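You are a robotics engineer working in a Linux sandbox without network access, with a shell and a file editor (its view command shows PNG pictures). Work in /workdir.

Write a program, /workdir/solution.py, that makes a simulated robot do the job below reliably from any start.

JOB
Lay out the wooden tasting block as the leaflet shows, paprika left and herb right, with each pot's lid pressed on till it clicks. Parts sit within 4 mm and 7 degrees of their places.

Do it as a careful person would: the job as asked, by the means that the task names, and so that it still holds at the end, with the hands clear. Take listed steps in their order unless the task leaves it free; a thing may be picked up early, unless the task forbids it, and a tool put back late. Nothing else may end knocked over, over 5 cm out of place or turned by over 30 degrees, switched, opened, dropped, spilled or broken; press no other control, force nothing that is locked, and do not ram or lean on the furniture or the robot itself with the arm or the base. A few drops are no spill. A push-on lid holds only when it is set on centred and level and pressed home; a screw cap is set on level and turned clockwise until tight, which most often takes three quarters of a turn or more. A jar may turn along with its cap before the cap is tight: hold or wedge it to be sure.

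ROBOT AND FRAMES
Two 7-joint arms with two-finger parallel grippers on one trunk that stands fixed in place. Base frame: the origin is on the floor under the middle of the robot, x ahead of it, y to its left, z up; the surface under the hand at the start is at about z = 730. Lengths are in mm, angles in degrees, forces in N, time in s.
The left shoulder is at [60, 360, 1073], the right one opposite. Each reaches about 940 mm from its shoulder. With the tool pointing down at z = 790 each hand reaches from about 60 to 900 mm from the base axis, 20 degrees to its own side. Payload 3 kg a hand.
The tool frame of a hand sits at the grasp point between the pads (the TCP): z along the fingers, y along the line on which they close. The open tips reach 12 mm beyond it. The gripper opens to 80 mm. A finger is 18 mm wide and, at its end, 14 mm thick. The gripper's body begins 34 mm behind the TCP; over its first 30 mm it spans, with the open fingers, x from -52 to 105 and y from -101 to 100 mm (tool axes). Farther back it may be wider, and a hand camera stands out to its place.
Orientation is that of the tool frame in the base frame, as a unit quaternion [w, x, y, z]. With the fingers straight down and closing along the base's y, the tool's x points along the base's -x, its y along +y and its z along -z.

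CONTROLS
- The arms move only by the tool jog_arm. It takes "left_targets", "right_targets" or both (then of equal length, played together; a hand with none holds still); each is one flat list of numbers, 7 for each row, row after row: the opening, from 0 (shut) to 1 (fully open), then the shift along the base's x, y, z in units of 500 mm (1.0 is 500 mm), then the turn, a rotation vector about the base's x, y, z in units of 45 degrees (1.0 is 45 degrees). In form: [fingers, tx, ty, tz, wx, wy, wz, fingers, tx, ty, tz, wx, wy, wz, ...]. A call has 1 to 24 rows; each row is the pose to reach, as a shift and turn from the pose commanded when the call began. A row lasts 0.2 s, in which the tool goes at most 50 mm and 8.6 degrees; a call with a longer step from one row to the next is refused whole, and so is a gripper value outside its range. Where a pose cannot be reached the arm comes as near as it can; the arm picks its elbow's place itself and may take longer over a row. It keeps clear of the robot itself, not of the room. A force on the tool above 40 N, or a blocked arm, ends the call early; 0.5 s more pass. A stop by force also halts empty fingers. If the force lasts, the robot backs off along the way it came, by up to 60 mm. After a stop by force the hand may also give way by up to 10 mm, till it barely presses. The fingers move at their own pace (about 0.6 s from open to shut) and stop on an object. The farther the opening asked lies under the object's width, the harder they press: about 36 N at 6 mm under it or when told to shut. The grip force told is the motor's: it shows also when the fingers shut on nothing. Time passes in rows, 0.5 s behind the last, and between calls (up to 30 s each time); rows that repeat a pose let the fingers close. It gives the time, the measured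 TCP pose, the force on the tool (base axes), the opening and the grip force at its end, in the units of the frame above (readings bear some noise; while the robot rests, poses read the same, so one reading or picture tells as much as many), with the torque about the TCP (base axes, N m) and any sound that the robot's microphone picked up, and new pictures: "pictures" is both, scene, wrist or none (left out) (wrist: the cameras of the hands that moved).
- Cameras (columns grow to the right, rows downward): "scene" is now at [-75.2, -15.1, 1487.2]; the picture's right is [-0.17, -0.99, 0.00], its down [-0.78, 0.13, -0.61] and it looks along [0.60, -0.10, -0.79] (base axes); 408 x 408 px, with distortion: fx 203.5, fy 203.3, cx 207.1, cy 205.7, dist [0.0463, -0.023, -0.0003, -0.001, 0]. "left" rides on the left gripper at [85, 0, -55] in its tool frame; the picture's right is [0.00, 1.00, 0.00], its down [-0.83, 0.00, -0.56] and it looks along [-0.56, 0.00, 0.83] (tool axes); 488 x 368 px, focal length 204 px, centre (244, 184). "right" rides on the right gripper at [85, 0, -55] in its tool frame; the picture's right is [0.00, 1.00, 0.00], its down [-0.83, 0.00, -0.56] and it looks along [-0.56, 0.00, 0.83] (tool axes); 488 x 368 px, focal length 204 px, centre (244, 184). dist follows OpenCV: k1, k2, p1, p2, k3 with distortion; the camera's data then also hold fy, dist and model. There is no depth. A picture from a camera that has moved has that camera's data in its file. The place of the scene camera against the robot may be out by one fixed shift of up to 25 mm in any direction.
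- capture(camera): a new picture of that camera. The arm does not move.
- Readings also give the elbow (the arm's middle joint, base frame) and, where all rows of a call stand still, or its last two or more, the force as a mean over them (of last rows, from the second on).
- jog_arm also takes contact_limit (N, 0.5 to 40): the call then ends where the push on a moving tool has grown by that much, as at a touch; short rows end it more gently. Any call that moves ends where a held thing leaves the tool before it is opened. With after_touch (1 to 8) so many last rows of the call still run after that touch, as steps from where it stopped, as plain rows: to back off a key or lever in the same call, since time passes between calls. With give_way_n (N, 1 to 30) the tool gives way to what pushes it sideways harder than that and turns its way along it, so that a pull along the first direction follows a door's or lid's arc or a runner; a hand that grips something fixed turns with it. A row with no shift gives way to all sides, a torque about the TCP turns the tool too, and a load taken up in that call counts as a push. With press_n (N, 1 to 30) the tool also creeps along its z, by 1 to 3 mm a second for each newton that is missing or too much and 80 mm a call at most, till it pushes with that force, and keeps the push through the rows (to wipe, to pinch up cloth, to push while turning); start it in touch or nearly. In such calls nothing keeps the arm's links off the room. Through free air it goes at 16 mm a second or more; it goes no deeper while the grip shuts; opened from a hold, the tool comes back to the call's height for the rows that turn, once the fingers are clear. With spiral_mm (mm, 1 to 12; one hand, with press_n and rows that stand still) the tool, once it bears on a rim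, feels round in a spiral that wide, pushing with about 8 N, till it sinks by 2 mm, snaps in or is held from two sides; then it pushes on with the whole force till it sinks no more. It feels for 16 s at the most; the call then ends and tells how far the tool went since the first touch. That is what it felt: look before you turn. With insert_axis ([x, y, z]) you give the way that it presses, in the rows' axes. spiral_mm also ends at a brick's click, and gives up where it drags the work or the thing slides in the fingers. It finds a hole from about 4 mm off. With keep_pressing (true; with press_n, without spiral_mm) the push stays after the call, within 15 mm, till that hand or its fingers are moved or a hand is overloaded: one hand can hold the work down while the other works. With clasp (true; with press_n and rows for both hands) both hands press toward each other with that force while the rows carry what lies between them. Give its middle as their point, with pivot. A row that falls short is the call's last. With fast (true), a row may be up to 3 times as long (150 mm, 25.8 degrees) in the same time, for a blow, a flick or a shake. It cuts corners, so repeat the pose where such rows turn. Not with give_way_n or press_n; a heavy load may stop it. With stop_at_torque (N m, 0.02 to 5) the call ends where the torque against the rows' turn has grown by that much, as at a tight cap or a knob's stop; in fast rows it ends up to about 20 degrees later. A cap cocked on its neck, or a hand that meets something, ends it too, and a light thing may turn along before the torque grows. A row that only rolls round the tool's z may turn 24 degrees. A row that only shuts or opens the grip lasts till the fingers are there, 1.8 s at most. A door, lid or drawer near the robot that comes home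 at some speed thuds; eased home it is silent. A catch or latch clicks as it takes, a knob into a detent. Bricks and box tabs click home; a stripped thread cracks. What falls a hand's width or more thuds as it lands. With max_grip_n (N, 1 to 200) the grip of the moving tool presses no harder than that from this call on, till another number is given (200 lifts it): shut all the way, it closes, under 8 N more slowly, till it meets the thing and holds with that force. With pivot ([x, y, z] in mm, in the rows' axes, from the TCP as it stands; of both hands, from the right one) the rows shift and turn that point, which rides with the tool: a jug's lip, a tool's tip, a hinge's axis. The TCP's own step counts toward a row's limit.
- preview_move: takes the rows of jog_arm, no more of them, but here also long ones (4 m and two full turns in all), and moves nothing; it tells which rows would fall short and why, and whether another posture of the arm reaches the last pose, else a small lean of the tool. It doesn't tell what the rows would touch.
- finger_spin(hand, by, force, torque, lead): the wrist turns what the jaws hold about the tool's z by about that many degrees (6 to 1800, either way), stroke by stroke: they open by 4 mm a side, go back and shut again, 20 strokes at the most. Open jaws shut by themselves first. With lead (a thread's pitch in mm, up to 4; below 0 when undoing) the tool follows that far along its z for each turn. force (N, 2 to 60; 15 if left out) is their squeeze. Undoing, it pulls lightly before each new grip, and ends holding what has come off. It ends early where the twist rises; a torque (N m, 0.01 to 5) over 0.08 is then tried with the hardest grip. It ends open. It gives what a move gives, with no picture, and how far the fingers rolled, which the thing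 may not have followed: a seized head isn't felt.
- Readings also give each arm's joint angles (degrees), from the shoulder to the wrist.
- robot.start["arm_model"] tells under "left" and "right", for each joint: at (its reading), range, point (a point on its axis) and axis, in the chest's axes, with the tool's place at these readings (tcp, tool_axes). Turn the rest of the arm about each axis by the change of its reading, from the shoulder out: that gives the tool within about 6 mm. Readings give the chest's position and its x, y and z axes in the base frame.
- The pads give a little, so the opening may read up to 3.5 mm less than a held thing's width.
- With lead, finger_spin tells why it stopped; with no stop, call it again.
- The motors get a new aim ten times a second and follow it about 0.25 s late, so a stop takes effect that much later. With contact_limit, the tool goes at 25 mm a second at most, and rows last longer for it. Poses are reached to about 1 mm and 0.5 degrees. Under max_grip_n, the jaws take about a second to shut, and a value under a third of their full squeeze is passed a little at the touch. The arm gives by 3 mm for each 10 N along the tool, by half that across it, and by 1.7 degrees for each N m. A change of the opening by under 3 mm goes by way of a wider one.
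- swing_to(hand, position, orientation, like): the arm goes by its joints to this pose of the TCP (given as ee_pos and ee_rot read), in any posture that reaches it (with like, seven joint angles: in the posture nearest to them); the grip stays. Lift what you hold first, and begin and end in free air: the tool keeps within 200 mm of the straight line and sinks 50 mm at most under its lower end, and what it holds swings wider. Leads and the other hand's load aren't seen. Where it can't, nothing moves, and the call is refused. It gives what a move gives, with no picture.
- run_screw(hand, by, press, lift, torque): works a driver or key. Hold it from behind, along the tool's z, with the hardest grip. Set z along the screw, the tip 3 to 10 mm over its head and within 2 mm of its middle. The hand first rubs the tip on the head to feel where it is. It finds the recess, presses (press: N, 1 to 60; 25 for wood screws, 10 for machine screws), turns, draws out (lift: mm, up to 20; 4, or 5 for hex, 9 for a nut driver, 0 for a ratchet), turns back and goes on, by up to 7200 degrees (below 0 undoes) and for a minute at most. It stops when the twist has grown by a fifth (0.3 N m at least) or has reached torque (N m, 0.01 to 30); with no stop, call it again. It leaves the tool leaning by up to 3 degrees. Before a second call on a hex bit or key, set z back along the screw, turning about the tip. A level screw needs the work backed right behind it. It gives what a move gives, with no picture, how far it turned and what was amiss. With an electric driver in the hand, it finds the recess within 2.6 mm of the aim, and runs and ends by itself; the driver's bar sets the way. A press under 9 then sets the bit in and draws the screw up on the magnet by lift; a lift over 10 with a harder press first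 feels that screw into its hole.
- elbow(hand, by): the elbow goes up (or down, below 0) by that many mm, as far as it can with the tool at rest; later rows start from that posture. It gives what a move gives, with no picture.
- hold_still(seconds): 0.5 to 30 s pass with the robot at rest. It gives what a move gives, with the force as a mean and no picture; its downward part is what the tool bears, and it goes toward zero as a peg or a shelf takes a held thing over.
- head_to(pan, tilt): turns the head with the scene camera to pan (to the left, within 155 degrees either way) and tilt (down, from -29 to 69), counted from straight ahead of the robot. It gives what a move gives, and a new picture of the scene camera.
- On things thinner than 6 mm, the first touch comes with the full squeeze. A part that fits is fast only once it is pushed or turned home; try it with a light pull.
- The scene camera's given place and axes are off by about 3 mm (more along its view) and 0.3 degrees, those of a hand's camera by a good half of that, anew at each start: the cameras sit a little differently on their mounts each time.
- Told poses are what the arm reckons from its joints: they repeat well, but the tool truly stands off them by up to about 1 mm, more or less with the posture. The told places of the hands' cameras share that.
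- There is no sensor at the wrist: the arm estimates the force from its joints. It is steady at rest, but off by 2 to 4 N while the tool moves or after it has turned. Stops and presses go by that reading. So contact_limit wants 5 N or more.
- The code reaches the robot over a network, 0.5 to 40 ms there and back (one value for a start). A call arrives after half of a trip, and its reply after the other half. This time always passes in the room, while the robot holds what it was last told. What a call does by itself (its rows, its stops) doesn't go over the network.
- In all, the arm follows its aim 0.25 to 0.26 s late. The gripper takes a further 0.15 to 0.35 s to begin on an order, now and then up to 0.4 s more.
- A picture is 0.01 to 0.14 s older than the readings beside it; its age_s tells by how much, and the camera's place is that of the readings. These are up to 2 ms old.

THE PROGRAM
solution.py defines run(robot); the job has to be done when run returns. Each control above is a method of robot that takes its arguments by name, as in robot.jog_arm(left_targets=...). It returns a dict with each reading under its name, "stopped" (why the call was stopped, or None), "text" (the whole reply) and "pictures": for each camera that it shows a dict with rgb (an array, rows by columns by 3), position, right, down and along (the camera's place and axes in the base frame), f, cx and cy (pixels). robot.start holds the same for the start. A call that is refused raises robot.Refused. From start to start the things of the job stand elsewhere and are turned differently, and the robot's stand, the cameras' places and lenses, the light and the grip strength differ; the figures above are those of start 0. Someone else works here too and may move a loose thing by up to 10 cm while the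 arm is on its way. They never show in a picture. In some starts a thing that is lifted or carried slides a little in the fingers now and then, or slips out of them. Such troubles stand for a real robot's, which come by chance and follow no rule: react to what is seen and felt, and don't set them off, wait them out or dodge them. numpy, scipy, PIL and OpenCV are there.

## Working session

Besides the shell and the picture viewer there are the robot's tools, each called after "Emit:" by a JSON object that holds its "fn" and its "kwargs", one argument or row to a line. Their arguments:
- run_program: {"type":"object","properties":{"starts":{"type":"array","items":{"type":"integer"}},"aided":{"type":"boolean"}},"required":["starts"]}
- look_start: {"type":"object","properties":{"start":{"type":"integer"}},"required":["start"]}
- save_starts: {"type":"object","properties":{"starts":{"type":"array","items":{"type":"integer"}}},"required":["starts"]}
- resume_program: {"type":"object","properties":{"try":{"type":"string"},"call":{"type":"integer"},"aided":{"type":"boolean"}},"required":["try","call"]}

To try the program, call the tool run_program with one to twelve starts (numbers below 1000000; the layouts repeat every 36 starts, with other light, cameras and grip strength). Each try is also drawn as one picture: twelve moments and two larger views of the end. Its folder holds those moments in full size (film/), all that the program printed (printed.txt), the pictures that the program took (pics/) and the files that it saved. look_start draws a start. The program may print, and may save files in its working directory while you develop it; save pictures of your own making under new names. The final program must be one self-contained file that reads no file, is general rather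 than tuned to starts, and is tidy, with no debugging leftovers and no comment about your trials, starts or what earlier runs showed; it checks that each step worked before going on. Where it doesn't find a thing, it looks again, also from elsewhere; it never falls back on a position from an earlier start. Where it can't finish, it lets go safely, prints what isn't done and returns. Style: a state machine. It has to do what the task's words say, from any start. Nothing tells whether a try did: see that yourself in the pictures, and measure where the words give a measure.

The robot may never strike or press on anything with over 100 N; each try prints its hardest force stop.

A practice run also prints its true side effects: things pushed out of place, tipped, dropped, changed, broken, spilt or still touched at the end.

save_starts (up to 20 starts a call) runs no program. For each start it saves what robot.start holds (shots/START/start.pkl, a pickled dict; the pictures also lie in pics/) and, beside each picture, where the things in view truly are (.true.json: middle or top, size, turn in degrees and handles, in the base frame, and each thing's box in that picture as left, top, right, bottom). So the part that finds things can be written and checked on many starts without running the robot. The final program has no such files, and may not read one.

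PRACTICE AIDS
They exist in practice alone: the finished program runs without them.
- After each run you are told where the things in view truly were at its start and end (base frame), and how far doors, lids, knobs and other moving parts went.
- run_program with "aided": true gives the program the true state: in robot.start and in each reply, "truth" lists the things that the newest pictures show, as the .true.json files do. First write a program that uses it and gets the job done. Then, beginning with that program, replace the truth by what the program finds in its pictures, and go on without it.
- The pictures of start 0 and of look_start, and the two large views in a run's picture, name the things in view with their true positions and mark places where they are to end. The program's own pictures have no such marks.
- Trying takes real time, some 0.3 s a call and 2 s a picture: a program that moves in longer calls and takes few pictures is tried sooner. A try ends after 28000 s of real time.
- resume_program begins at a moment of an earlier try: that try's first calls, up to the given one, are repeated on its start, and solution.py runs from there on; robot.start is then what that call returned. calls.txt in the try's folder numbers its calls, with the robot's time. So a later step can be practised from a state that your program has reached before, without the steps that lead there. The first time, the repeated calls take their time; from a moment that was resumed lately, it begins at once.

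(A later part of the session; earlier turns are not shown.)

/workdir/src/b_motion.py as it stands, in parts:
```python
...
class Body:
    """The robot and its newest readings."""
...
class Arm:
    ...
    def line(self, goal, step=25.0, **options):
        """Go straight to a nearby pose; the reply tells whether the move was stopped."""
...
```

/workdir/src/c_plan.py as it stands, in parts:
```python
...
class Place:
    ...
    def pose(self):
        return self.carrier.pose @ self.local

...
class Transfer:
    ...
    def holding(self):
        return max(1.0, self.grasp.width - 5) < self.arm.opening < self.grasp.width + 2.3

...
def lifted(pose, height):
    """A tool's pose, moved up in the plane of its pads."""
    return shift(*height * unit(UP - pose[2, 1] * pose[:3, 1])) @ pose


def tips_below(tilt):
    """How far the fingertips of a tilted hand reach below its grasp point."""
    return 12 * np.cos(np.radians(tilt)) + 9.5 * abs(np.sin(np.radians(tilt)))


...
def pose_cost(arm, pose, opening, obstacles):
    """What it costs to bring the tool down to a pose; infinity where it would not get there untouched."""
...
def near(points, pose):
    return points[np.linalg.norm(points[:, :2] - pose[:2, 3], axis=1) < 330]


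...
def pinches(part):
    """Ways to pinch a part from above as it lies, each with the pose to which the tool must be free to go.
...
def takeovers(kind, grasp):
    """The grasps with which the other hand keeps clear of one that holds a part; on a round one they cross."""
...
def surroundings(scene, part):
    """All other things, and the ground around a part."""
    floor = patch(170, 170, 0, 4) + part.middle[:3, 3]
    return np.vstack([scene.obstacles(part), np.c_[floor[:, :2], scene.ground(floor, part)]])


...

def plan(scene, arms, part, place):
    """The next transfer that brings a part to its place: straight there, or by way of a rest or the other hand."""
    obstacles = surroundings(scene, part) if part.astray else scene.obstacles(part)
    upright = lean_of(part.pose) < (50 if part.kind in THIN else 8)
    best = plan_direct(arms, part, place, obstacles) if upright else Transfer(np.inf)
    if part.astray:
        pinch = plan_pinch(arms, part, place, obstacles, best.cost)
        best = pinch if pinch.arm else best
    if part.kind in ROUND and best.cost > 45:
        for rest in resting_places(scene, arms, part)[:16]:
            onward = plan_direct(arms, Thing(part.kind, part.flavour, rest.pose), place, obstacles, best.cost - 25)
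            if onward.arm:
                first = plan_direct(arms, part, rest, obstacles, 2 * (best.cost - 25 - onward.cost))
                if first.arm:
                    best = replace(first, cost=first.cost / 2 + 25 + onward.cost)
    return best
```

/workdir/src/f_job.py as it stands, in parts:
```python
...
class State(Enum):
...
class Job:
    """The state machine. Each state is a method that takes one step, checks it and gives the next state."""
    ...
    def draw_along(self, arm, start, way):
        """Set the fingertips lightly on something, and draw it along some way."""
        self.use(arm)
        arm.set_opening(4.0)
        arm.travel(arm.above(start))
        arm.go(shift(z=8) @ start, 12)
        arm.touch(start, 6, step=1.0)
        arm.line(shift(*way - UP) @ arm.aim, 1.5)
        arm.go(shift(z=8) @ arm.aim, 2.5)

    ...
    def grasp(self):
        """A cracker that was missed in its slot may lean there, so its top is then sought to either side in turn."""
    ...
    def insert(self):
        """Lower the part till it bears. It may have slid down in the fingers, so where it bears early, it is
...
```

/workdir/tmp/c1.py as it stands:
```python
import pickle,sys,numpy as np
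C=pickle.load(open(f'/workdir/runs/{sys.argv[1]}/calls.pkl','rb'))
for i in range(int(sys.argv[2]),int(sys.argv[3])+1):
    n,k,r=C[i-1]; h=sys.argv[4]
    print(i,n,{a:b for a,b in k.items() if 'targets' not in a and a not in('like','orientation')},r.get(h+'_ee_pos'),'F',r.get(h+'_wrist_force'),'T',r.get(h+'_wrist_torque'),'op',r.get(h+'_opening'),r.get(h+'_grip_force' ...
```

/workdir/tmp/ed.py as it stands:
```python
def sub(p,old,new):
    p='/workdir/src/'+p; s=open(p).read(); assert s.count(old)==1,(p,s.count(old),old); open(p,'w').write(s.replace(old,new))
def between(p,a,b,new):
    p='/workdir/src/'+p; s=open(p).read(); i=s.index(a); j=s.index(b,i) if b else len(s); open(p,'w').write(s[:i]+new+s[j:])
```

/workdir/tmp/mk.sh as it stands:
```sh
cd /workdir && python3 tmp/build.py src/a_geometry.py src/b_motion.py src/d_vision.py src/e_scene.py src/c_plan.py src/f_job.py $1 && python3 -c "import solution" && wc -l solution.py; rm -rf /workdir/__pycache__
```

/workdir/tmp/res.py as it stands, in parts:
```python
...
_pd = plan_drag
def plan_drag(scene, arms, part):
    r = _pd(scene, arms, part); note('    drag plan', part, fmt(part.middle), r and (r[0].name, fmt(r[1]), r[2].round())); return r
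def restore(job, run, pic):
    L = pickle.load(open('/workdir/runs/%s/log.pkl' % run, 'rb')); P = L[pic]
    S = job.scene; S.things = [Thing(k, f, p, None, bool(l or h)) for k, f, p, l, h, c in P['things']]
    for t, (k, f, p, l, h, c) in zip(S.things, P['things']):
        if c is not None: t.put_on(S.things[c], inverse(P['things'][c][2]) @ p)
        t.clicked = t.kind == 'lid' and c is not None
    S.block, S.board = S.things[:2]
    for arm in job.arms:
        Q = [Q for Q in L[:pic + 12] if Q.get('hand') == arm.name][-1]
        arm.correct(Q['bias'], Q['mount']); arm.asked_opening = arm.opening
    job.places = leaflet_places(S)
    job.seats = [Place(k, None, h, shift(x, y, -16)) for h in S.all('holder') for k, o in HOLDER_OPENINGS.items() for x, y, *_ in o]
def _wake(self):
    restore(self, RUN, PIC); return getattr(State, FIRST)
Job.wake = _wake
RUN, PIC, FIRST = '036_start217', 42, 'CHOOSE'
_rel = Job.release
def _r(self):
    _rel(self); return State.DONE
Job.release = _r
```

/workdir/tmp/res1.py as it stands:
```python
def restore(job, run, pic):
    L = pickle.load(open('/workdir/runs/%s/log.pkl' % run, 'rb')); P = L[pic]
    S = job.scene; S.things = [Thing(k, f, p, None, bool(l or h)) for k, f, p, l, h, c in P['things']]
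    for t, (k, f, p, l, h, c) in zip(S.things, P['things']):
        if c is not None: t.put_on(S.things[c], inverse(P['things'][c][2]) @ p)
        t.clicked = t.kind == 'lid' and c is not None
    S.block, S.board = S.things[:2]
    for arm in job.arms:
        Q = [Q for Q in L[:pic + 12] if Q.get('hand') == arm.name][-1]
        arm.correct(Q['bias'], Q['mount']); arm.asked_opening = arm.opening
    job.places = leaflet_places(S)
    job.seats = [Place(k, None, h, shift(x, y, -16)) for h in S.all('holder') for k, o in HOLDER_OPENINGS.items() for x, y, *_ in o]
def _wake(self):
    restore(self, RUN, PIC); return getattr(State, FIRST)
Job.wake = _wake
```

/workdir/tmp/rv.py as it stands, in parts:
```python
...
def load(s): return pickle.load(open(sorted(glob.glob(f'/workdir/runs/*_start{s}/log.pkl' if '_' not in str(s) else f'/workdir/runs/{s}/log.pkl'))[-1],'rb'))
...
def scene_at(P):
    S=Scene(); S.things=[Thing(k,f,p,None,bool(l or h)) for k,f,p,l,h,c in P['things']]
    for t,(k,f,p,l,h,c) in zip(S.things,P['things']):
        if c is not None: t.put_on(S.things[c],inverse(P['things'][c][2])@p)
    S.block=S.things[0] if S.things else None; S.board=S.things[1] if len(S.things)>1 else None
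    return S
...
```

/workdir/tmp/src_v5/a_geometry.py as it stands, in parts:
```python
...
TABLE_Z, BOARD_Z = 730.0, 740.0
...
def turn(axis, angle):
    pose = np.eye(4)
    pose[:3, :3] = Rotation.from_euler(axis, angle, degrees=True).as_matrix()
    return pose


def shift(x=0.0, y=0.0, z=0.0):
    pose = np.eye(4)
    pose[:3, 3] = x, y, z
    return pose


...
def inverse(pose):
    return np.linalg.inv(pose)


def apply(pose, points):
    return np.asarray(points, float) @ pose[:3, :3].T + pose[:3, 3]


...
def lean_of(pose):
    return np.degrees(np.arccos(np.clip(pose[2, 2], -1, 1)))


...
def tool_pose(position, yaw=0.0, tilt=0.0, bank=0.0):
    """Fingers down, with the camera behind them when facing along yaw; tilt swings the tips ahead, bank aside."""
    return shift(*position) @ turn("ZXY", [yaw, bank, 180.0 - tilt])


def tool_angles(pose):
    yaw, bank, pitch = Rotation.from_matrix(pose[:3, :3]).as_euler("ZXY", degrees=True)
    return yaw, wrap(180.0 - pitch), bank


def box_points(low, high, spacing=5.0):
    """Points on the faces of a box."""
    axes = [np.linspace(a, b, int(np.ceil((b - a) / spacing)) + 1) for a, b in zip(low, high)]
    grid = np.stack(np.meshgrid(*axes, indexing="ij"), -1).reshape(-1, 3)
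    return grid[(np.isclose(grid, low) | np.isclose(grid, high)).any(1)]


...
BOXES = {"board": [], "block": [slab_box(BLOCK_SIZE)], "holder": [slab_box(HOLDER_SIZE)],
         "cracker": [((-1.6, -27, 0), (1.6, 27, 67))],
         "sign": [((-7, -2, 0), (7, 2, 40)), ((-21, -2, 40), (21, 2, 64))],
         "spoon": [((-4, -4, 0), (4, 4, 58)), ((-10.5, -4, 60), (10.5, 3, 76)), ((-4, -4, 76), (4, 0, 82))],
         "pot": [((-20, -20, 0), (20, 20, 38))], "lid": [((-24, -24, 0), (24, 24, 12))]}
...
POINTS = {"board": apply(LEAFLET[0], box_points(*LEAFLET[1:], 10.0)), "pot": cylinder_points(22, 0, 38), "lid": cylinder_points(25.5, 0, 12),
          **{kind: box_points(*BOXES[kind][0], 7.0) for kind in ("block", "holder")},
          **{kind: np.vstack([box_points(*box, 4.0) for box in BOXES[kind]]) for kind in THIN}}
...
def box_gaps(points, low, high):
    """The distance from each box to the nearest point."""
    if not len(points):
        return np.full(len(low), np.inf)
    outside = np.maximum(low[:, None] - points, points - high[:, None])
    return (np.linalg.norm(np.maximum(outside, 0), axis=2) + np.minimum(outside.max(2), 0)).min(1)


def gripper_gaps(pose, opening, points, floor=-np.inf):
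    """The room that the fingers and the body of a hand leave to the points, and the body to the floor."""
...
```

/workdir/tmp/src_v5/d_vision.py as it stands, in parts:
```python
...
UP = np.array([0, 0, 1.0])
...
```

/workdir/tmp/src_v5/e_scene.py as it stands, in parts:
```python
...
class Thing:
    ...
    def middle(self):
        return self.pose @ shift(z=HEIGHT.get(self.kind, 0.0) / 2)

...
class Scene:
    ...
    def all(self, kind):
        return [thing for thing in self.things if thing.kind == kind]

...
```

```bash
cd /workdir; grep -v " fit " runs/040_start229/notes.txt | grep -v -E "CHOOSE pic|RECOVER|APPROACH|RELEASE|held op|INSERT|CARRY" | cut -c1-170 | awk '/plan spoon/{f=1} f' | head -70; cat runs/03[0-9]*/notes.txt runs/040*/notes.txt | awk '/ plan /{k=($4=="spoon")?"spoon":$5; w=""; if (match($0,/PINCH w[0-9]+/)) w=substr($0,RSTART+6,RLENGTH-6)} /held op/{print k w, $NF}' | sort -k1,1 -k2,2n | awk '{a[$1]=a[$1]" "$2; if(!($1 in lo))lo[$1]=$2; hi2[$1]=hi[$1]; hi[$1]=$2; n[$1]++} END{for(k in a) print k,n[k],lo[k],hi2[k],hi[k]}' | sort
```

```text
1218.2 #731   plan spoon right cost 5 tilt 0 from (560.6 59.1 744.0 y-89.4 l0.0) to block (671.4 -155.2 746.0 y143.7 l0.0) spin 0 
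1230.7 #741 GRASP SPOON pic 148
1234.0 #744   SETBACK the fingers did not get round the spoon
1237.0 #746 SEEK pic 148
1253.9 #759     silhouette spoon 3 q0.63 (563.8 56.9 741.0 y96.4 l12.2) 
1268.5 #768     silhouette spoon 3 q0.62 (563.8 57.0 741.4 y95.3 l12.0) 
1268.5 #768     herb cracker (759.9 171.1 720.3 y3.2 l41.0) LOST
1268.5 #768     spoon (563.8 57.0 741.4 y-84.7 l12.0) 
1268.5 #768   plan spoon right cost 5 tilt -8 from (563.8 57.0 741.4 y-84.7 l12.0) to block (671.4 -155.2 746.0 y143.7 l0.0) spin 0 
1286.1 #778 GRASP SPOON pic 156
1305.5 #790     touch 8 left -3.3 op 6.7
1308.8 #793     confirm spoon True 0.82
1310.4 #794   plan spoon right cost 3 tilt -0 from (559.1 -431.9 744.0 y-89.8 l0.0) to block (503.6 -32.1 746.0 y143.7 l0.0) spin 0 
1318.5 #800 GRASP SPOON pic 161
1330.8 #808 DROP spoon f 0.30 pic 161
1333.0 #810 SEEK pic 161
1343.6 #819     silhouette spoon 3 q0.62 (515.5 -269.6 753.4 y53.8 l104.8) 
1357.9 #828     silhouette spoon 3 q0.61 (515.6 -268.8 751.9 y56.2 l104.8) 
1357.9 #828     herb cracker (759.9 171.1 720.3 y3.2 l41.0) LOST
1357.9 #828     spoon (515.6 -268.8 751.9 y44.4 l104.8) 
1357.9 #828 DRAG pic 167
1357.9 #828     drag plan spoon (487.9 -240.5 741.4 y44.4 l104.8) ('right', '(487.9 -240.5 759.1 y-120.0 l180.0)', array([-31.,  18.,   0.]))
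1378.2 #833     touch 6 left 1.4 op 3.8
1385.1 #835 SEEK pic 167
1398.2 #845     silhouette spoon 3 q0.63 (512.8 -264.9 747.8 y53.3 l97.0) 
1412.4 #854     silhouette spoon 3 q0.60 (511.8 -265.5 751.3 y-138.3 l104.4) 
1412.4 #854     herb cracker (759.9 171.1 720.3 y3.2 l41.0) LOST
1412.4 #854     spoon (511.8 -265.5 751.3 y-135.3 l104.4) 
1412.4 #854 DRAG pic 173
1412.4 #854     drag plan spoon (483.9 -237.3 741.1 y-135.3 l104.4) ('right', '(483.9 -237.3 758.8 y-120.0 l180.0)', array([-31.,  18.,   0.]))
1432.0 #859     touch 6 left 1.3 op 3.8
1438.8 #861 SEEK pic 173
1451.9 #871     silhouette spoon 3 q0.63 (509.6 -262.0 745.6 y51.1 l93.8) 
1466.1 #880     silhouette spoon 3 q0.60 (508.3 -262.4 749.4 y55.8 l103.2) 
1466.1 #880     herb cracker (759.9 171.1 720.3 y3.2 l41.0) LOST
1466.1 #880     spoon (508.3 -262.4 749.4 y45.1 l103.2) 
1466.1 #880 DRAG pic 179
1466.1 #880     drag plan spoon (480.0 -234.2 740.0 y45.1 l103.2) ('right', '(480.0 -234.2 757.6 y-120.0 l180.0)', array([-31.,  18.,   0.]))
1486.3 #885     touch 6 left 2.7 op 3.8
1493.1 #887 SEEK pic 179
1506.2 #897     silhouette spoon 3 q0.61 (508.9 -262.0 745.9 y-133.4 l94.1) 
1520.7 #906     silhouette spoon 3 q0.59 (508.3 -262.7 748.2 y-137.4 l101.2) 
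1520.7 #906     herb cracker (759.9 171.1 720.3 y3.2 l41.0) LOST
1520.7 #906     spoon (508.3 -262.7 748.2 y-134.7 l101.2) 
1520.7 #906 INSPECT pic 185
1543.1 #915     confirm paprika cracker True 0.73
1543.1 #915     confirm paprika cracker True 0.68
1543.1 #915     confirm paprika cracker True 1.00
1543.1 #915     confirm herb cracker True 1.00
1543.1 #915     confirm herb cracker True 1.00
1543.1 #915     confirm paprika sign True 0.76
1543.1 #915     confirm herb sign True 0.92
1543.1 #915     confirm spoon True 0.85
1543.1 #915 SIGHT pic 188
1550.0 #924     lean paprika cracker -22.0 -2.5 true [7]
1550.0 #924     lean paprika cracker -48.0 6.5 true [7]
1550.0 #924     lean paprika cracker -74.0 -0.5 true [0]
1554.7 #930     lean herb cracker 22.0 0.0 true [0]
1554.7 #930     lean herb cracker 48.0 -0.5 true [0]
1554.7 #930 STRAIGHTEN pic 193
1565.0 #935     touch 6 left -0.0 op 3.8
1568.4 #937 SIGHT pic 193
1577.7 #947     lean paprika cracker -22.0 -0.5 true [7]
1577.7 #947     lean paprika cracker -48.0 -1.0 true [0]
1577.7 #947     lean paprika cracker -74.0 -0.5 true [0]
1582.5 #953     lean herb cracker 22.0 0.0 true [0]
1582.5 #953     lean herb cracker 48.0 -1.0 true [0]
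1582.5 #953 FINISH pic 198
1586.8 #956 END cpu 295
cracker 282 0.0 2.8 2.8
crackerw3 1 4.2  4.2
crackerw54 12 53.2 53.8 53.9
crackerw67 2 66.2 66.2 66.2
lid 111 49.5 50.5 50.5
pot 114 42.6 43.7 43.7
potw44 1 42.9  42.9
sign 95 3.0 3.7 3.7
signw14 2 13.2 13.2 13.4
signw42 1 41.4  41.4
spoon 104 5.1 6.5 7.3
spoonw20 4 19.8 20.2 20.2
spoonw8 11 6.5 7.2 7.2
```

```bash
cd /workdir; python3 tmp/rv.py 1.5 2 040_start229:164 040_start229:166 040_start229:182 040_start229:15; python3 tmp/c1.py 040_start229 833 835 right | cut -c1-140
```

```text
833 jog_arm {'contact_limit': 6} [488.7, -240.3, 760.5] F [0.1, 0.0, 2.9] T [-0.14, 0.0, -0.03] op 3.8 0.1 stopped in row 10 (right hand): t
834 jog_arm {} [456.6, -222.1, 759.3] F [0.3, -0.4, 2.3] T [0.13, -0.16, -0.18] op 3.8 0.0 
835 jog_arm {} [456.6, -222.4, 767.4] F [-0.2, -0.7, -0.3] T [0.03, -0.03, -0.25] op 3.8 0.0 
```

View /workdir/tmp/v.png

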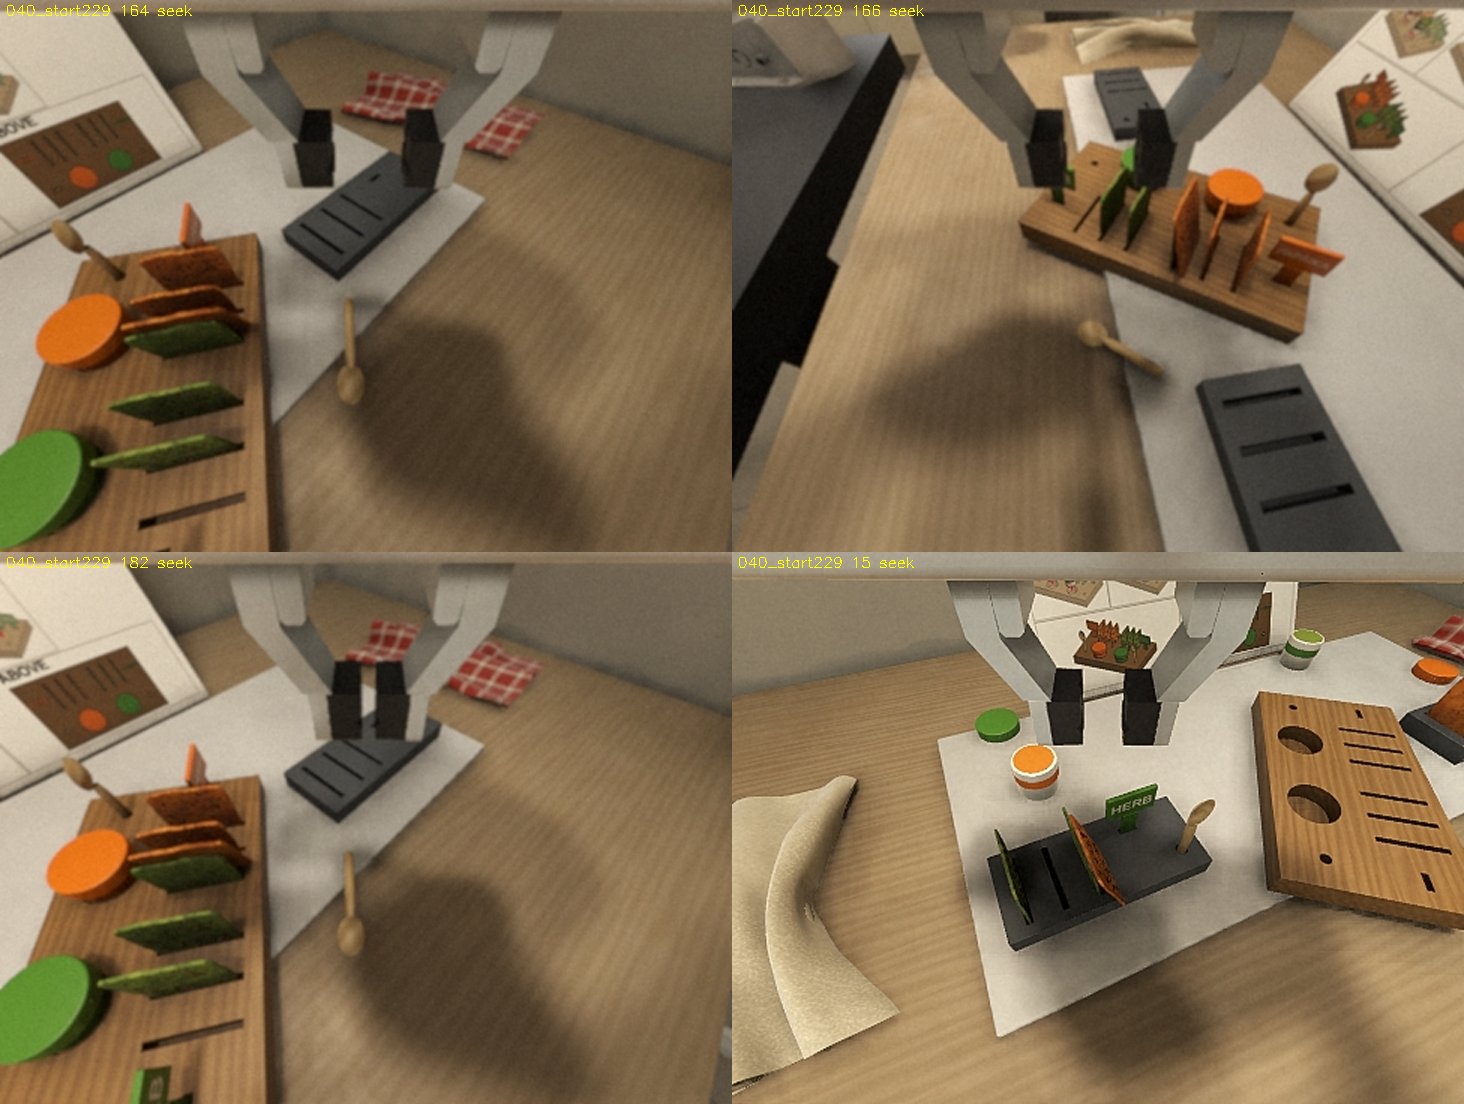

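```bash
cd /workdir/tmp; cat > p9.py <<'E'
import sys; sys.path.insert(0,'/workdir/tmp')
from rv import *
import pickle
st=pickle.load(open('/workdir/shots/0/start.pkl','rb'))
arms=list(Body(NS(start=st)).arms.values())
S=scene_at(load(sys.argv[1])[int(sys.argv[2])])
t=[t for t in S.things if t.kind==sys.argv[3] and t.carrier is None][0]; t.lost=False
print(t.middle[:3,3], lean_of(t.pose), apply(inverse(S.block.pose),t.middle[:3,3]))
ob=near(surroundings(S,t),t.pose)
own=apply(t.pose,POINTS[t.kind]); n=0; why=Counter()
for g,free in sorted(pinches(t),key=lambda x:x[0].cost):
    path = (lifted(t.pose @ g.pose, height) for height in (0, 12, 24, 36))
    a=min(min(gripper_gaps(pose, g.open_to_take, own)) for pose in path)
    b=gripper_gaps(free,g.width,ob)[0]; f,bd=gripper_gaps(free,g.open_to_take,ob,BOARD_Z)
    c=[pose_cost(a_,free,g.open_to_take,ob) for a_ in arms]
    w='own' if a<=2.5 else 'closed' if b<=.5 else 'fingers' if f<2 else 'body' if bd<4 else 'reach' if min(c)==np.inf else 'takeover' if next(takeovers(t.kind,g),None) is None else 'ok'
    why[w]+=1
    if why[w]<4: print(w,g.width,g.pose[:3,3].round(),round(g.cost),np.round(tool_angles(free)),'%.1f %.1f %.1f %.1f'%(a,b,f,bd),np.round(c))
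print(why)
E
python3 p9.py 040_start229 167 spoon
```

```text
[ 456.72 -222.51  741.44] 104.78036561993923 [ 29.17 143.27 -22.59]
closed 8.0 [ 0.  0. 12.] -8 [-46.   0.   0.] 11.0 -1.0 -3.2 -14.2 [inf inf]
closed 8.0 [ 0.  0. 12.] -8 [134.   0.   0.] 11.0 -1.0 -3.2 -14.2 [inf inf]
fingers 8.0 [ 0.  0. 20.] -8 [-46.   0.   0.] 11.0 2.4 -3.5 -15.5 [inf inf]
fingers 8.0 [ 0.  0. 20.] -8 [134.   0.   0.] 11.0 2.4 -3.5 -15.5 [inf inf]
body 8.0 [ 0.  0. 30.] -8 [-46.   0.   0.] 11.0 2.2 2.2 -16.6 [inf inf]
body 8.0 [ 0.  0. 30.] -8 [134.   0.   0.] 11.0 2.2 2.2 -16.6 [inf inf]
closed 8.0 [ 0.  0. 44.] -8 [-46.   0.   0.] 6.9 -1.3 -1.3 -24.8 [inf inf]
fingers 8.0 [ 0. -4. 11.] -3 [-46.   0.   0.] 11.0 1.8 1.8 -9.2 [inf inf]
body 8.0 [ 0. -4. 29.] -3 [-46.   0.   0.] 11.0 7.2 2.2 -16.3 [inf inf]
own 20.0 [ 0.  0. 69.] 9 [-46. -28.   0.] -6.1 -7.0 -7.2 -19.5 [inf inf]
own 20.0 [ 0. -3. 66.] 14 [-46. -28.   0.] -3.8 -4.0 -4.1 -17.7 [inf inf]
own 8.0 [ 0.  0. 44.] 17 [-46. -28.   0.] 1.2 -2.7 -2.7 -16.8 [inf inf]
Counter({'body': 360, 'closed': 152, 'fingers': 136, 'own': 52})
```

```bash
cd /workdir/tmp; cat > e4.py <<'E'
from ed import *
between('c_plan.py','def plan_drag(scene','def plan(scene','''def plan_drag(scene, arms, part):
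    """An arm, the pose at which its fingertips rest on a part, and the way along which the part gains most room:
    from walls beside it, and from tall things that the hand would meet."""
    obstacles = near(surroundings(scene, part), part.pose)
    own = apply(part.pose, np.vstack([box_points(*box) for box in BOXES[part.kind]]))
    x, y, _ = part.middle[:3, 3]
    top = own[np.linalg.norm(own[:, :2] - [x, y], axis=1) < 10, 2].max()
    walls, tall = (obstacles[obstacles[:, 2] > height] for height in (own[:, 2].min() + 5, top + 25))
    low, high = np.array(BOXES[part.kind], float).transpose(1, 0, 2)
    ways = {bearing: 36 * turn("z", bearing)[:3, 0] for bearing in range(0, 360, 30)}
    room = {bearing: sum(box_gaps(apply(inverse(part.pose), walls - share * way), low, high).min() for share in (0.3, 0.6, 1))
            + 2 * np.linalg.norm(tall[:, :2] - way[:2] - [x, y], axis=1).min(initial=140) for bearing, way in ways.items()}
    for tilt, bearing, ahead in product((0, -15, 15, -30, 30), sorted(room, key=room.get, reverse=True)[:4], (0, 0.17)):
        for side, arm in product((0, 180, 90, 270), sorted(arms, key=lambda arm: arm.parked)):
            start = tool_pose([x, y, top + tips_below(tilt)] + ahead * ways[bearing], bearing + side, tilt)
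            if all(pose_cost(arm, pose, 4, obstacles) < np.inf for pose in (start, shift(*ways[bearing]) @ start)):
                return arm, start, ways[bearing]
    return None


''')
sub('f_job.py','''        arm.line(shift(*way - UP) @ arm.aim, 1.5)
''','''        arm.line(shift(*way) @ arm.aim, 1.5, press_n=5)
''')
sub('c_plan.py','self.arm.opening < self.grasp.width + 2.3','self.arm.opening < 1.04 * self.grasp.width + 0.7')
E
python3 e4.py; cat dev.py res1.py > res.py; cat >> res.py <<'E'
RUN, PIC, FIRST = '040_start229', 161, 'SEEK'
def _wake(self):
    restore(self, RUN, PIC)
    for t in self.scene.things:
        if t.lost and t.kind == 'cracker': self.searches[t] = 9; self.tries[t] = 99
        if t.lost and t.kind == 'spoon': t.tumbled = True
    return getattr(State, FIRST)
Job.wake = _wake
Job.inspect = lambda self: State.FINISH
E
cd ..; sh tmp/mk.sh tmp/res.py
```

```text
2168 solution.py
```

Emit:
{"fn": "resume_program", "kwargs": {
  "try": "040_start229",
  "call": 810,
  "aided": true
}}

```text
start 229: the program ran to its end; ended at 1747 s after 238 calls; force stops 0; side effects: none; picture: runs/041_start229/film.png
truly, at the start (base frame, mm): tasting block middle [564.0, -125.0, 752.0], turned 144.0 degrees; paprika cracker middle [576.0, -299.0, 777.0], turned -90.0 degrees; paprika cracker middle [576.0, 173.0, 777.0], turned -90.0 degrees; paprika cracker middle [577.0, -355.0, 777.0], turned -90.0 degrees; paprika dip pot middle [691.0, 153.0, 759.0], turned -168.0 degrees; tasting spoon middle [558.0, 67.0, 785.0], turned -90.0 degrees; paprika sign middle [595.0, -400.0, 776.0], turned -90.0 degrees; herb cracker middle [576.0, 201.0, 777.0], turned -90.0 degrees; herb cracker middle [576.0, -327.0, 777.0], turned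 -90.0 degrees; herb cracker middle [576.0, 145.0, 777.0], turned -90.0 degrees; herb dip pot middle [778.0, -274.0, 759.0], turned -133.0 degrees; tasting spoon middle [559.0, -433.0, 785.0], turned -90.0 degrees; herb sign middle [594.0, 100.0, 776.0], turned -90.0 degrees; orange pot lid middle [675.0, -435.0, 746.0], turned -22.0 degrees; green pot lid middle [799.0, 171.0, 746.0], turned -21.0 degrees; slotted holder middle [577.0, -366.0, 750.0], turned -90.0 degrees
truly, at the end (base frame, mm): tasting block middle [565.0, -125.0, 752.0], turned 144.0 degrees; paprika cracker middle [581.0, -179.0, 779.0], turned 144.0 degrees; paprika cracker middle [558.0, -174.0, 796.0], turned -36.0 degrees; paprika cracker middle [604.0, -196.0, 779.0], turned 144.0 degrees; paprika dip pot middle [623.0, -122.0, 765.0], turned -116.0 degrees; tasting spoon middle [672.0, -155.0, 787.0], turned 148.0 degrees; paprika sign middle [631.0, -216.0, 778.0], turned 144.0 degrees; herb cracker middle [527.0, -140.0, 779.0], turned 144.0 degrees; herb cracker middle [507.0, -124.0, 779.0], turned 144.0 degrees; herb cracker middle [559.0, -165.0, 779.0], turned -36.0 degrees; herb dip pot middle [551.0, -67.0, 765.0], turned -68.0 degrees; tasting spoon middle [502.0, -33.0, 787.0], turned 144.0 degrees; herb sign middle [457.0, -89.0, 778.0], turned 144.0 degrees; orange pot lid middle [623.0, -122.0, 783.0], turned 37.0 degrees; green pot lid middle [551.0, -67.0, 783.0], turned -93.0 degrees; slotted holder middle [577.0, -366.0, 750.0], turned -90.0 degrees
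GRASP: the fingers did not close on the spoon
GRASP: the fingers did not close on the spoon
Not done: 1 x herb cracker
```

```bash
cd /workdir; grep -v " fit " runs/041_start229/notes.txt | grep -v LOST | cut -c1-170 | head -50
```

```text
1333.0 #0 SEEK pic 0
1343.7 #9     silhouette spoon 3 q0.62 (515.2 -269.9 755.1 y-126.9 l105.4) 
1357.9 #18     silhouette spoon 3 q0.60 (515.7 -269.1 752.3 y55.5 l104.8) 
1357.9 #18     spoon (515.7 -269.1 752.3 y44.2 l104.8) 
1357.9 #18 CHOOSE pic 6
1357.9 #18 DRAG pic 6
1357.9 #18     drag plan spoon (488.0 -240.7 741.8 y44.2 l104.8) ('right', '(488.0 -240.7 759.5 y-150.0 l180.0)', array([-31., -18.,   0.]))
1377.9 #23     touch 6 left 0.6 op 3.8
1384.8 #25 SEEK pic 6
1397.3 #35     silhouette spoon 3 q0.59 (499.2 -279.1 739.6 y-141.3 l87.0) 
1411.4 #44     silhouette spoon 3 q0.58 (497.8 -279.9 745.2 y-145.5 l96.2) 
1411.4 #44     spoon (497.8 -279.9 745.2 y-143.9 l96.2) 
1411.4 #44 CHOOSE pic 12
1411.4 #44 DRAG pic 12
1411.4 #44     drag plan spoon (473.8 -247.0 740.8 y-143.9 l96.2) ('right', '(473.8 -247.0 757.5 y-150.0 l180.0)', array([-31., -18.,   0.]))
1431.1 #49     touch 6 left 0.2 op 3.8
1437.9 #51 SEEK pic 12
1450.4 #61     silhouette spoon 3 q0.62 (481.3 -285.6 742.2 y-155.8 l91.9) 
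1464.6 #70     silhouette spoon 3 q0.62 (480.6 -285.9 743.1 y-161.8 l95.5) 
1464.6 #70     spoon (480.6 -285.9 743.1 y-160.2 l95.5) 
1464.6 #70 CHOOSE pic 18
1464.6 #70   plan spoon right cost 77 tilt 0 from (480.6 -285.9 743.1 y-160.2 l95.5) to block (503.6 -32.1 746.0 y143.7 l0.0) spin 0 PINCH w8 at [-0.  4. 12.]
1464.6 #70 APPROACH SPOON pic 18
1476.6 #76 GRASP SPOON pic 20
1482.4 #79   SETBACK the fingers did not close on the spoon
1482.4 #79 RECOVER SPOON pic 20
1488.3 #82 CHOOSE pic 20
1488.3 #82 SEEK pic 20
1500.3 #91     silhouette spoon 3 q0.62 (482.6 -285.4 735.3 y23.5 l86.6) 
1514.6 #100     silhouette spoon 3 q0.62 (481.8 -285.7 740.7 y-156.6 l91.3) 
1514.6 #100     spoon (481.8 -285.7 740.7 y-157.8 l91.3) 
1514.6 #100 CHOOSE pic 26
1514.6 #100   plan spoon right cost 79 tilt 14 from (481.8 -285.7 740.7 y-157.8 l91.3) to block (503.6 -32.1 746.0 y143.7 l0.0) spin 0 PINCH w8 at [ 0.  4. 11.]
1514.6 #100 APPROACH SPOON pic 26
1527.8 #106 GRASP SPOON pic 28
1533.5 #109   SETBACK the fingers did not close on the spoon
1533.5 #109 RECOVER SPOON pic 28
1539.5 #112 CHOOSE pic 28
1539.5 #112 SEEK pic 28
1552.6 #122     silhouette spoon 3 q0.62 (480.7 -286.6 741.4 y-157.1 l91.7) 
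1567.3 #131     silhouette spoon 3 q0.63 (482.1 -286.2 735.0 y24.2 l85.1) 
1567.3 #131     spoon (482.1 -286.2 735.0 y22.9 l85.1) 
1567.3 #131 CHOOSE pic 34
1567.3 #131 DRAG pic 34
1567.3 #131     drag plan spoon (466.2 -248.5 738.5 y22.9 l85.1) ('right', '(466.2 -248.5 755.1 y-150.0 l180.0)', array([-31., -18.,   0.]))
1588.6 #136     touch 6 left -4.9 op 3.8
1596.5 #139 SEEK pic 34
1609.1 #149     silhouette spoon 3 q0.61 (454.7 -301.9 741.9 y23.7 l92.5) 
1623.3 #158     silhouette spoon 3 q0.59 (456.5 -301.5 735.0 y-156.1 l85.7) 
1623.3 #158     spoon (456.5 -301.5 735.0 y-157.2 l85.7) 
```

```bash
cd /workdir; ls runs | tail -3; grep -v " fit " runs/041_start229/notes.txt | grep -v LOST | cut -c1-170 | sed -n '51,62p'; python3 tmp/c1.py 041_start229 77 79 right | cut -c1-130; python3 tmp/c1.py 041_start229 107 109 right | cut -c1-130; python3 - <<'E'
import pickle,numpy as np
L=pickle.load(open('runs/041_start229/log.pkl','rb'))
for i in (5,11,17,25,33,39):
    P=L[i]
    print(i,P['tag'],[(x['centre'],x['tilt'],x['foot_top_z']) for x in P['truth'] or [] if 'spoon' in x['name'] and x['centre'][2]<760])
E
```

```text
040_start228
040_start229
041_start229
1623.3 #158 CHOOSE pic 40
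1623.3 #158   plan spoon right cost 68 tilt 0 from (456.5 -301.5 735.0 y-157.2 l85.7) to block (503.6 -32.1 746.0 y143.7 l0.0) spin 0 PINCH w8 at [-0.  4. 12.]
1623.3 #158 APPROACH SPOON pic 40
1634.7 #164 GRASP SPOON pic 42
1645.1 #169   held op 6.7
1645.1 #169 OFFER SPOON pic 42
1653.7 #175 TAKE_OVER SPOON pic 42
1660.0 #178   taken left True [ 0.  0. 65.] op 4.8 6.4 F [1.1, 1.0, -0.5]
1660.0 #178 WITHDRAW SPOON pic 42
1669.6 #183 CHECK_BOWL SPOON pic 42
1674.2 #187     bowl 0.258
1674.2 #187     bowl 0.290
77 jog_arm {} [476.1, -274.7, 775.5] F [0.7, 2.6, -2.1] T [-0.42, 0.04, -0.19] op 30.1 0.0 
78 jog_arm {'contact_limit': 8} [477.0, -274.3, 752.0] F [0.3, -1.6, 0.9] T [0.12, 0.02, -0.03] op 30.1 0.0 stopped in row 15 (rig
79 jog_arm {'max_grip_n': 200} [477.0, -274.3, 752.0] F [0.5, -1.3, 0.3] T [0.07, 0.04, -0.05] op 0.0 26.5 
107 jog_arm {} [477.7, -275.6, 774.0] F [1.0, -0.1, -0.7] T [0.08, 0.08, 0.04] op 30.1 0.1 
108 jog_arm {'contact_limit': 8} [477.5, -275.7, 754.3] F [-1.2, -1.0, 1.5] T [-0.05, -0.16, -0.05] op 30.1 0.1 stopped in row 14 
109 jog_arm {'max_grip_n': 200} [477.5, -275.8, 754.2] F [-0.6, -0.8, 0.6] T [-0.02, -0.1, -0.04] op 0.0 26.4 
5 seek [([488.0, -241.0, 743.0], 104, [728.0, 758.0])]
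11 seek [([475.0, -248.0, 739.0], 100, [728.0, 750.0])]
17 seek [([467.0, -247.0, 734.0], 93, [728.0, 741.0])]
25 seek [([467.0, -247.0, 734.0], 93, [728.0, 741.0])]
33 seek [([466.0, -248.0, 734.0], 91, [728.0, 740.0])]
39 seek [([441.0, -263.0, 734.0], 91, [728.0, 740.0])]
```

```bash
cd /workdir; awk '/^class Silhouettes/{f=1} f' src/d_vision.py
```

```text
class Silhouettes:
    """Finds a part that lies any way up, as the pose in which it rests on the ground and covers most of its
    tint and least of anything else. Where solids of the same tint (alike) show, the tint tells little."""

    def __init__(self, kind, tint, views, solids, alike, ground):
        self.kind, self.views, self.ground = kind, views, ground
        self.middle = shift(z=HEIGHT[kind] / 2)
        self.depths = [view.depths([*view.solids, *solids]) for view in views]
        self.evidence = []
        for view, depths in zip(views, self.depths):
            tinted = cv2.morphologyEx((view.tints[tint] == 0).astype(np.uint8), cv2.MORPH_CLOSE, np.ones((5, 5)))
            explained = cv2.dilate((view.depths(alike) < depths + 1).astype(np.uint8), np.ones((7, 7)))
            doubtful = 0.3 if kind in THIN else 0.1
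            if tint == "wood":
                inner = cv2.erode(tinted, np.ones((7, 7)))
                doubtful = inner * np.clip(15 * spoon_streaks(view.rgb) - 0.3, -0.5, 0.8)
            worth = np.where(tinted, np.where(explained, doubtful, 1.0), -1.0)
            self.evidence.append(cv2.GaussianBlur(worth.astype(np.float32), (0, 0), 1.0))
        self.random = np.random.default_rng(0)

    def readings(self, points):
        """For each view, what it tells of a grid of points, and whether they are in sight."""
        for view, depths, evidence in zip(self.views, self.depths, self.evidence):
            pixels = view.project(points).astype(np.float32)
            seen = (points - view.eye) @ view.pose[:3, 2] < cv2.remap(depths, pixels, None, cv2.INTER_NEAREST) + 2
            yield view, cv2.remap(evidence, pixels, None, cv2.INTER_LINEAR) * seen, seen

    def rate(self, centres, turns, spacing):
        """For each pose, the evidence that the part would cover, and the size of all that it would tint."""
        middles, normals, tinted = surface(self.kind, spacing)
        axes = turns.as_matrix().transpose(0, 2, 1)
        points, normals = middles @ axes + centres[:, None], normals @ axes
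        worth = size = 0.0
        for view, evidence, seen in self.readings(points):
            rays = view.eye - points
            sizes = (normals * rays).sum(2).clip(0) / (rays ** 2).sum(2) ** 1.5
            worth = worth + (sizes * np.where(tinted, evidence, -evidence.clip(0))).sum(1)
            size = size + (sizes * seen) @ tinted
        hovering = (points[:, ::5, 2] - self.ground(points[:, ::5])).min(1)
        return worth - size * (hovering - 2).clip(0, 20) / 20, size

    def split(self, poses):
        middles = np.array(poses) @ self.middle
        return middles[:, :3, 3], Rotation.from_matrix(middles[:, :3, :3])

    def evolve(self, centres, turns, spread):
        """Keep the best poses and try others near them, ever nearer; gives the best one."""
        for step in np.geomspace(spread, 0.25, int(8 * np.log(4 * spread))):
            worth, _ = self.rate(centres, turns, max(2.5, min(6.0, 3 * step)))
            parents = np.repeat(np.argsort(-worth)[:max(6, int(8 * step))], 20)
            changes = self.random.normal(0, step, (len(parents), 6)) * self.random.random((len(parents), 6))
            changes[::20] = 0
            centres = centres[parents] + changes[:, :3]
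            turns = Rotation.from_rotvec(3 * changes[:, 3:], degrees=True) * turns[parents]
        return nudge(np.r_[centres[0], turns[0].as_rotvec(degrees=True)]) @ inverse(self.middle)

    def search(self, area, likely):
        """Start from places in an area (low and high corner) at which all views show the tint, and try the best
        pose turned end for end and sideways too. One of the likely poses is preferred if it does nearly as well.
        Gives the pose and how well it fits."""
        places = self.random.uniform([*area[0], TABLE_Z], [*area[1], TABLE_Z + 100], (1000, 500, 3))
        _, evidence, seen = zip(*self.readings(places))
        chances = (np.sum(evidence, 0) / (np.sum(seen, 0) + 1)).ravel()
        centres = np.repeat(places.reshape(-1, 3)[np.argsort(-chances)[:600]], 10, 0)
        turns = Rotation.from_quat(self.random.normal(size=(len(centres), 4)))
        middles, _, tinted = surface(self.kind, 4.0)
        rough = self.evolve(centres - turns.apply(self.random.choice(middles[tinted], len(centres))), turns, 8.0)
        variants = [rough @ self.middle @ turn("x" if self.kind == "cracker" else "y", angle) @ inverse(self.middle)
                    for angle in range(0, 360, 90)]
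        poses = [self.evolve(*self.split([variant]), 4.0) for variant in variants] + likely
        worth, size = self.rate(*self.split(poses), 2.5)
        best = np.argmax(worth * np.where(np.arange(len(poses)) < len(variants), 0.8, 1.0))
        return poses[best], worth[best] / (size[best] + 0.005)
```

```bash
cd /workdir/tmp; cat dev.py res1.py > res.py; echo "RUN, PIC, FIRST = '036_start217', 155, 'SIGHT'" >> res.py; cd ..; sh tmp/mk.sh tmp/res.py
```

```text
2160 solution.py
```

Emit:
{"fn": "resume_program", "kwargs": {
  "try": "036_start217",
  "call": 751,
  "aided": true
}}

```text
start 217: the program ran to its end; ended at 1306 s after 74 calls; force stops 0; side effects: none; picture: runs/042_start217/film.png
truly, at the start (base frame, mm): tasting block middle [628.0, -119.0, 752.0], turned -37.0 degrees; paprika cracker middle [675.0, -293.0, 777.0], turned -90.0 degrees; paprika cracker middle [675.0, 179.0, 777.0], turned -90.0 degrees; paprika cracker middle [675.0, -349.0, 777.0], turned -90.0 degrees; paprika dip pot middle [878.0, 118.0, 759.0], turned -97.0 degrees; tasting spoon middle [657.0, 73.0, 785.0], turned -90.0 degrees; paprika sign middle [693.0, -394.0, 776.0], turned -90.0 degrees; herb cracker middle [675.0, 207.0, 777.0], turned -90.0 degrees; herb cracker middle [675.0, -321.0, 777.0], turned -90.0 degrees; herb cracker middle [675.0, 151.0, 777.0], turned -90.0 degrees; herb dip pot middle [877.0, -288.0, 759.0], turned -136.0 degrees; tasting spoon middle [657.0, -427.0, 785.0], turned -90.0 degrees; herb sign middle [693.0, 106.0, 776.0], turned -90.0 degrees; orange pot lid middle [796.0, -426.0, 746.0], turned 14.0 degrees; green pot lid middle [820.0, 243.0, 746.0], turned 132.0 degrees; slotted holder middle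 [675.0, -360.0, 750.0], turned -90.0 degrees
truly, at the end (base frame, mm): tasting block middle [628.0, -119.0, 752.0], turned -37.0 degrees; paprika cracker middle [632.0, -76.0, 779.0], turned -37.0 degrees; paprika cracker middle [591.0, -47.0, 779.0], turned -37.0 degrees; paprika cracker middle [612.0, -61.0, 779.0], turned -37.0 degrees; paprika dip pot middle [570.0, -121.0, 765.0], turned -30.0 degrees; paprika sign middle [563.0, -25.0, 778.0], turned -37.0 degrees; herb cracker middle [668.0, -105.0, 779.0], turned -37.0 degrees; herb cracker middle [676.0, -325.0, 777.0], turned -90.0 degrees; herb cracker middle [688.0, -121.0, 779.0], turned -37.0 degrees; herb dip pot middle [642.0, -176.0, 765.0], turned -93.0 degrees; tasting spoon middle [688.0, -212.0, 787.0], turned -37.0 degrees; herb sign middle [736.0, -156.0, 778.0], turned -37.0 degrees; orange pot lid middle [570.0, -121.0, 783.0], turned 58.0 degrees; green pot lid middle [642.0, -176.0, 783.0], turned 115.0 degrees; slotted holder middle [675.0, -360.0, 750.0], turned -90.0 degrees; red cloth middle [739.0, -614.0, 735.0], its own corners [[874.0, -544.0, 731.0], [867.0, -689.0, 731.0], [617.0, -715.0, 731.0], [609.0, -578.0, 731.0]], 56% lying open
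Not done: 1 x herb cracker
```

```bash
cd /workdir; grep -v " fit " runs/042_start217/notes.txt | grep -v -E "STRAIGHTEN|touch" | cut -c1-100; python3 tmp/c1.py 042_start217 20 22 right | cut -c1-130
```

```text
1210.3 #0 SIGHT pic 0
1217.0 #9     lean paprika cracker -74.00000000000006 -6.5 true [6]
1217.0 #9     lean paprika cracker -22.000000000000114 6.5 true [6]
1217.0 #9     lean paprika cracker -48.0 -5.0 true [4]
1221.2 #15     lean herb cracker 22.0 -5.5 true [7]
1221.2 #15     lean herb cracker 48.0 -5.5 true [7]
1287.0 #55 SIGHT pic 5
1296.5 #65     lean paprika cracker -74.00000000000006 0.5 true [0]
1296.5 #65     lean paprika cracker -22.000000000000114 -0.5 true [0]
1296.5 #65     lean paprika cracker -48.0 0.0 true [0]
1301.0 #71     lean herb cracker 22.0 0.0 true [0]
1301.0 #71     lean herb cracker 48.0 -0.5 true [0]
1301.0 #71 FINISH pic 10
1306.0 #74 END cpu 2
20 jog_arm {'contact_limit': 6} [683.4, -116.9, 825.1] F [-0.8, 0.1, 1.0] T [0.07, -0.15, -0.1] op 2.9 0.1 stopped in row 13 (righ
21 jog_arm {'press_n': 5} [688.3, -120.1, 824.9] F [-2.0, -0.4, 3.5] T [0.11, -0.15, -0.07] op 2.9 0.1 
22 jog_arm {} [687.8, -120.3, 830.5] F [-1.0, 0.2, -1.3] T [0.13, 0.0, -0.02] op 2.9 0.1 
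```

```bash
cd /workdir; awk 'length>120{print FILENAME":"FNR": "length": "$0}' src/*.py; cat tmp/build.py
```

```text
src/a_geometry.py:131: 129: SHAPES = {"cracker": [((-1.4, -23, 0.5), (1.4, 23, 5)), ((-1.4, -26.5, 5), (1.4, 26.5, 62)), ((-1.4, -23, 62), (1.4, 23, 66.5))],
src/a_geometry.py:136: 141: POINTS = {"board": apply(LEAFLET[0], box_points(*LEAFLET[1:], 10.0)), "pot": cylinder_points(22, 0, 38), "lid": cylinder_points(25.5, 0, 12),
src/b_motion.py:144: 121:         """Poses on the straight way to the goal and their joint angles, turning the way that is shortest for the arm."""
src/c_plan.py:119: 124:             offsets = [(0, 0), (4, 0)] + [(0, 6)] * (abs(tilt) > 30) + [(4, 6), (5, 9)] * (kind == "pot" and abs(tilt) > 35)
src/c_plan.py:125: 128:         for yaw, tilt, up, aside in product(FACE_YAWS[kind], (0, 8, -8, 16, -16, 23, -23, 30, -30, 36, -36), (0, 4, 8), asides):
src/c_plan.py:134: 123:     tops = [(abs(tilt) + 2 * up, (0, 0, GRASP_HEIGHT[kind] + up), tilt) for tilt in (0, 16, -16, 30, -30) for up in (0, 5)]
src/c_plan.py:266: 124:         awkwardness += (np.abs(tools[:, 2, 1]) > 0.8) - tools[:, :, 2] @ [0.25, 0.8 * transfer.arm.kinematics.inward, -0.55]
src/c_plan.py:290: 123:     return sorted(places, key=lambda place: -min(arm.kinematics.spare_reach(tool_pose(place.pose[:3, 3])) for arm in arms))
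src/c_plan.py:315: 126:     room = {bearing: sum(box_gaps(apply(inverse(part.pose), walls - share * way), low, high).min() for share in (0.3, 0.6, 1))
src/c_plan.py:316: 123:             + 2 * np.linalg.norm(tall[:, :2] - way[:2] - [x, y], axis=1).min(initial=140) for bearing, way in ways.items()}
src/e_scene.py:91: 122:         pose = min(ends, key=lean_of if abs(pose[2, 2]) > 0.45 else lambda end: np.linalg.norm((end - thing.pose)[:2, 3]))
src/e_scene.py:125: 122:         for pose, low, high in [self.board_solid] + [solid for thing in self.others(*left_out) for solid in thing.solids]:
src/e_scene.py:210: 124:         taken = [other.pose for other in self.others(thing) if other.kind in (thing.kind, *ROUND) and other.carrier is None]
src/e_scene.py:238: 121:         alike = [leaflet] + [solid for other in self.others(thing) if other.tint == thing.tint for solid in other.solids]
src/e_scene.py:239: 121:         silhouettes = Silhouettes(thing.kind, thing.tint, views, [table, leaflet, self.board_solid, *self.solids(thing)],
src/e_scene.py:243: 123:         seat = next((place for place in places if distance(place.pose, thing.pose) < 5 and lean_of(thing.pose) < 12), None)
src/f_job.py:41: 122: OFFSETS = [(0, 0), (3.5, 3.5), (0, 0), (0, 1.6), (0, -1.6), (1.4, 0), (-1.4, 0), (0, 3.2), (0, -3.2), (2.8, 0), (-2.8, 0)]
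import sys,re
files=sys.argv[1:]
out=[]
for f in files:
    s=open(f).read()
    s=re.sub(r'^from [a-z]_\w+ import \*\n','',s,flags=re.M)
    out.append(s.strip('\n'))
open('/workdir/solution.py','w').write('\n\n\n'.join(out)+'\n')
```

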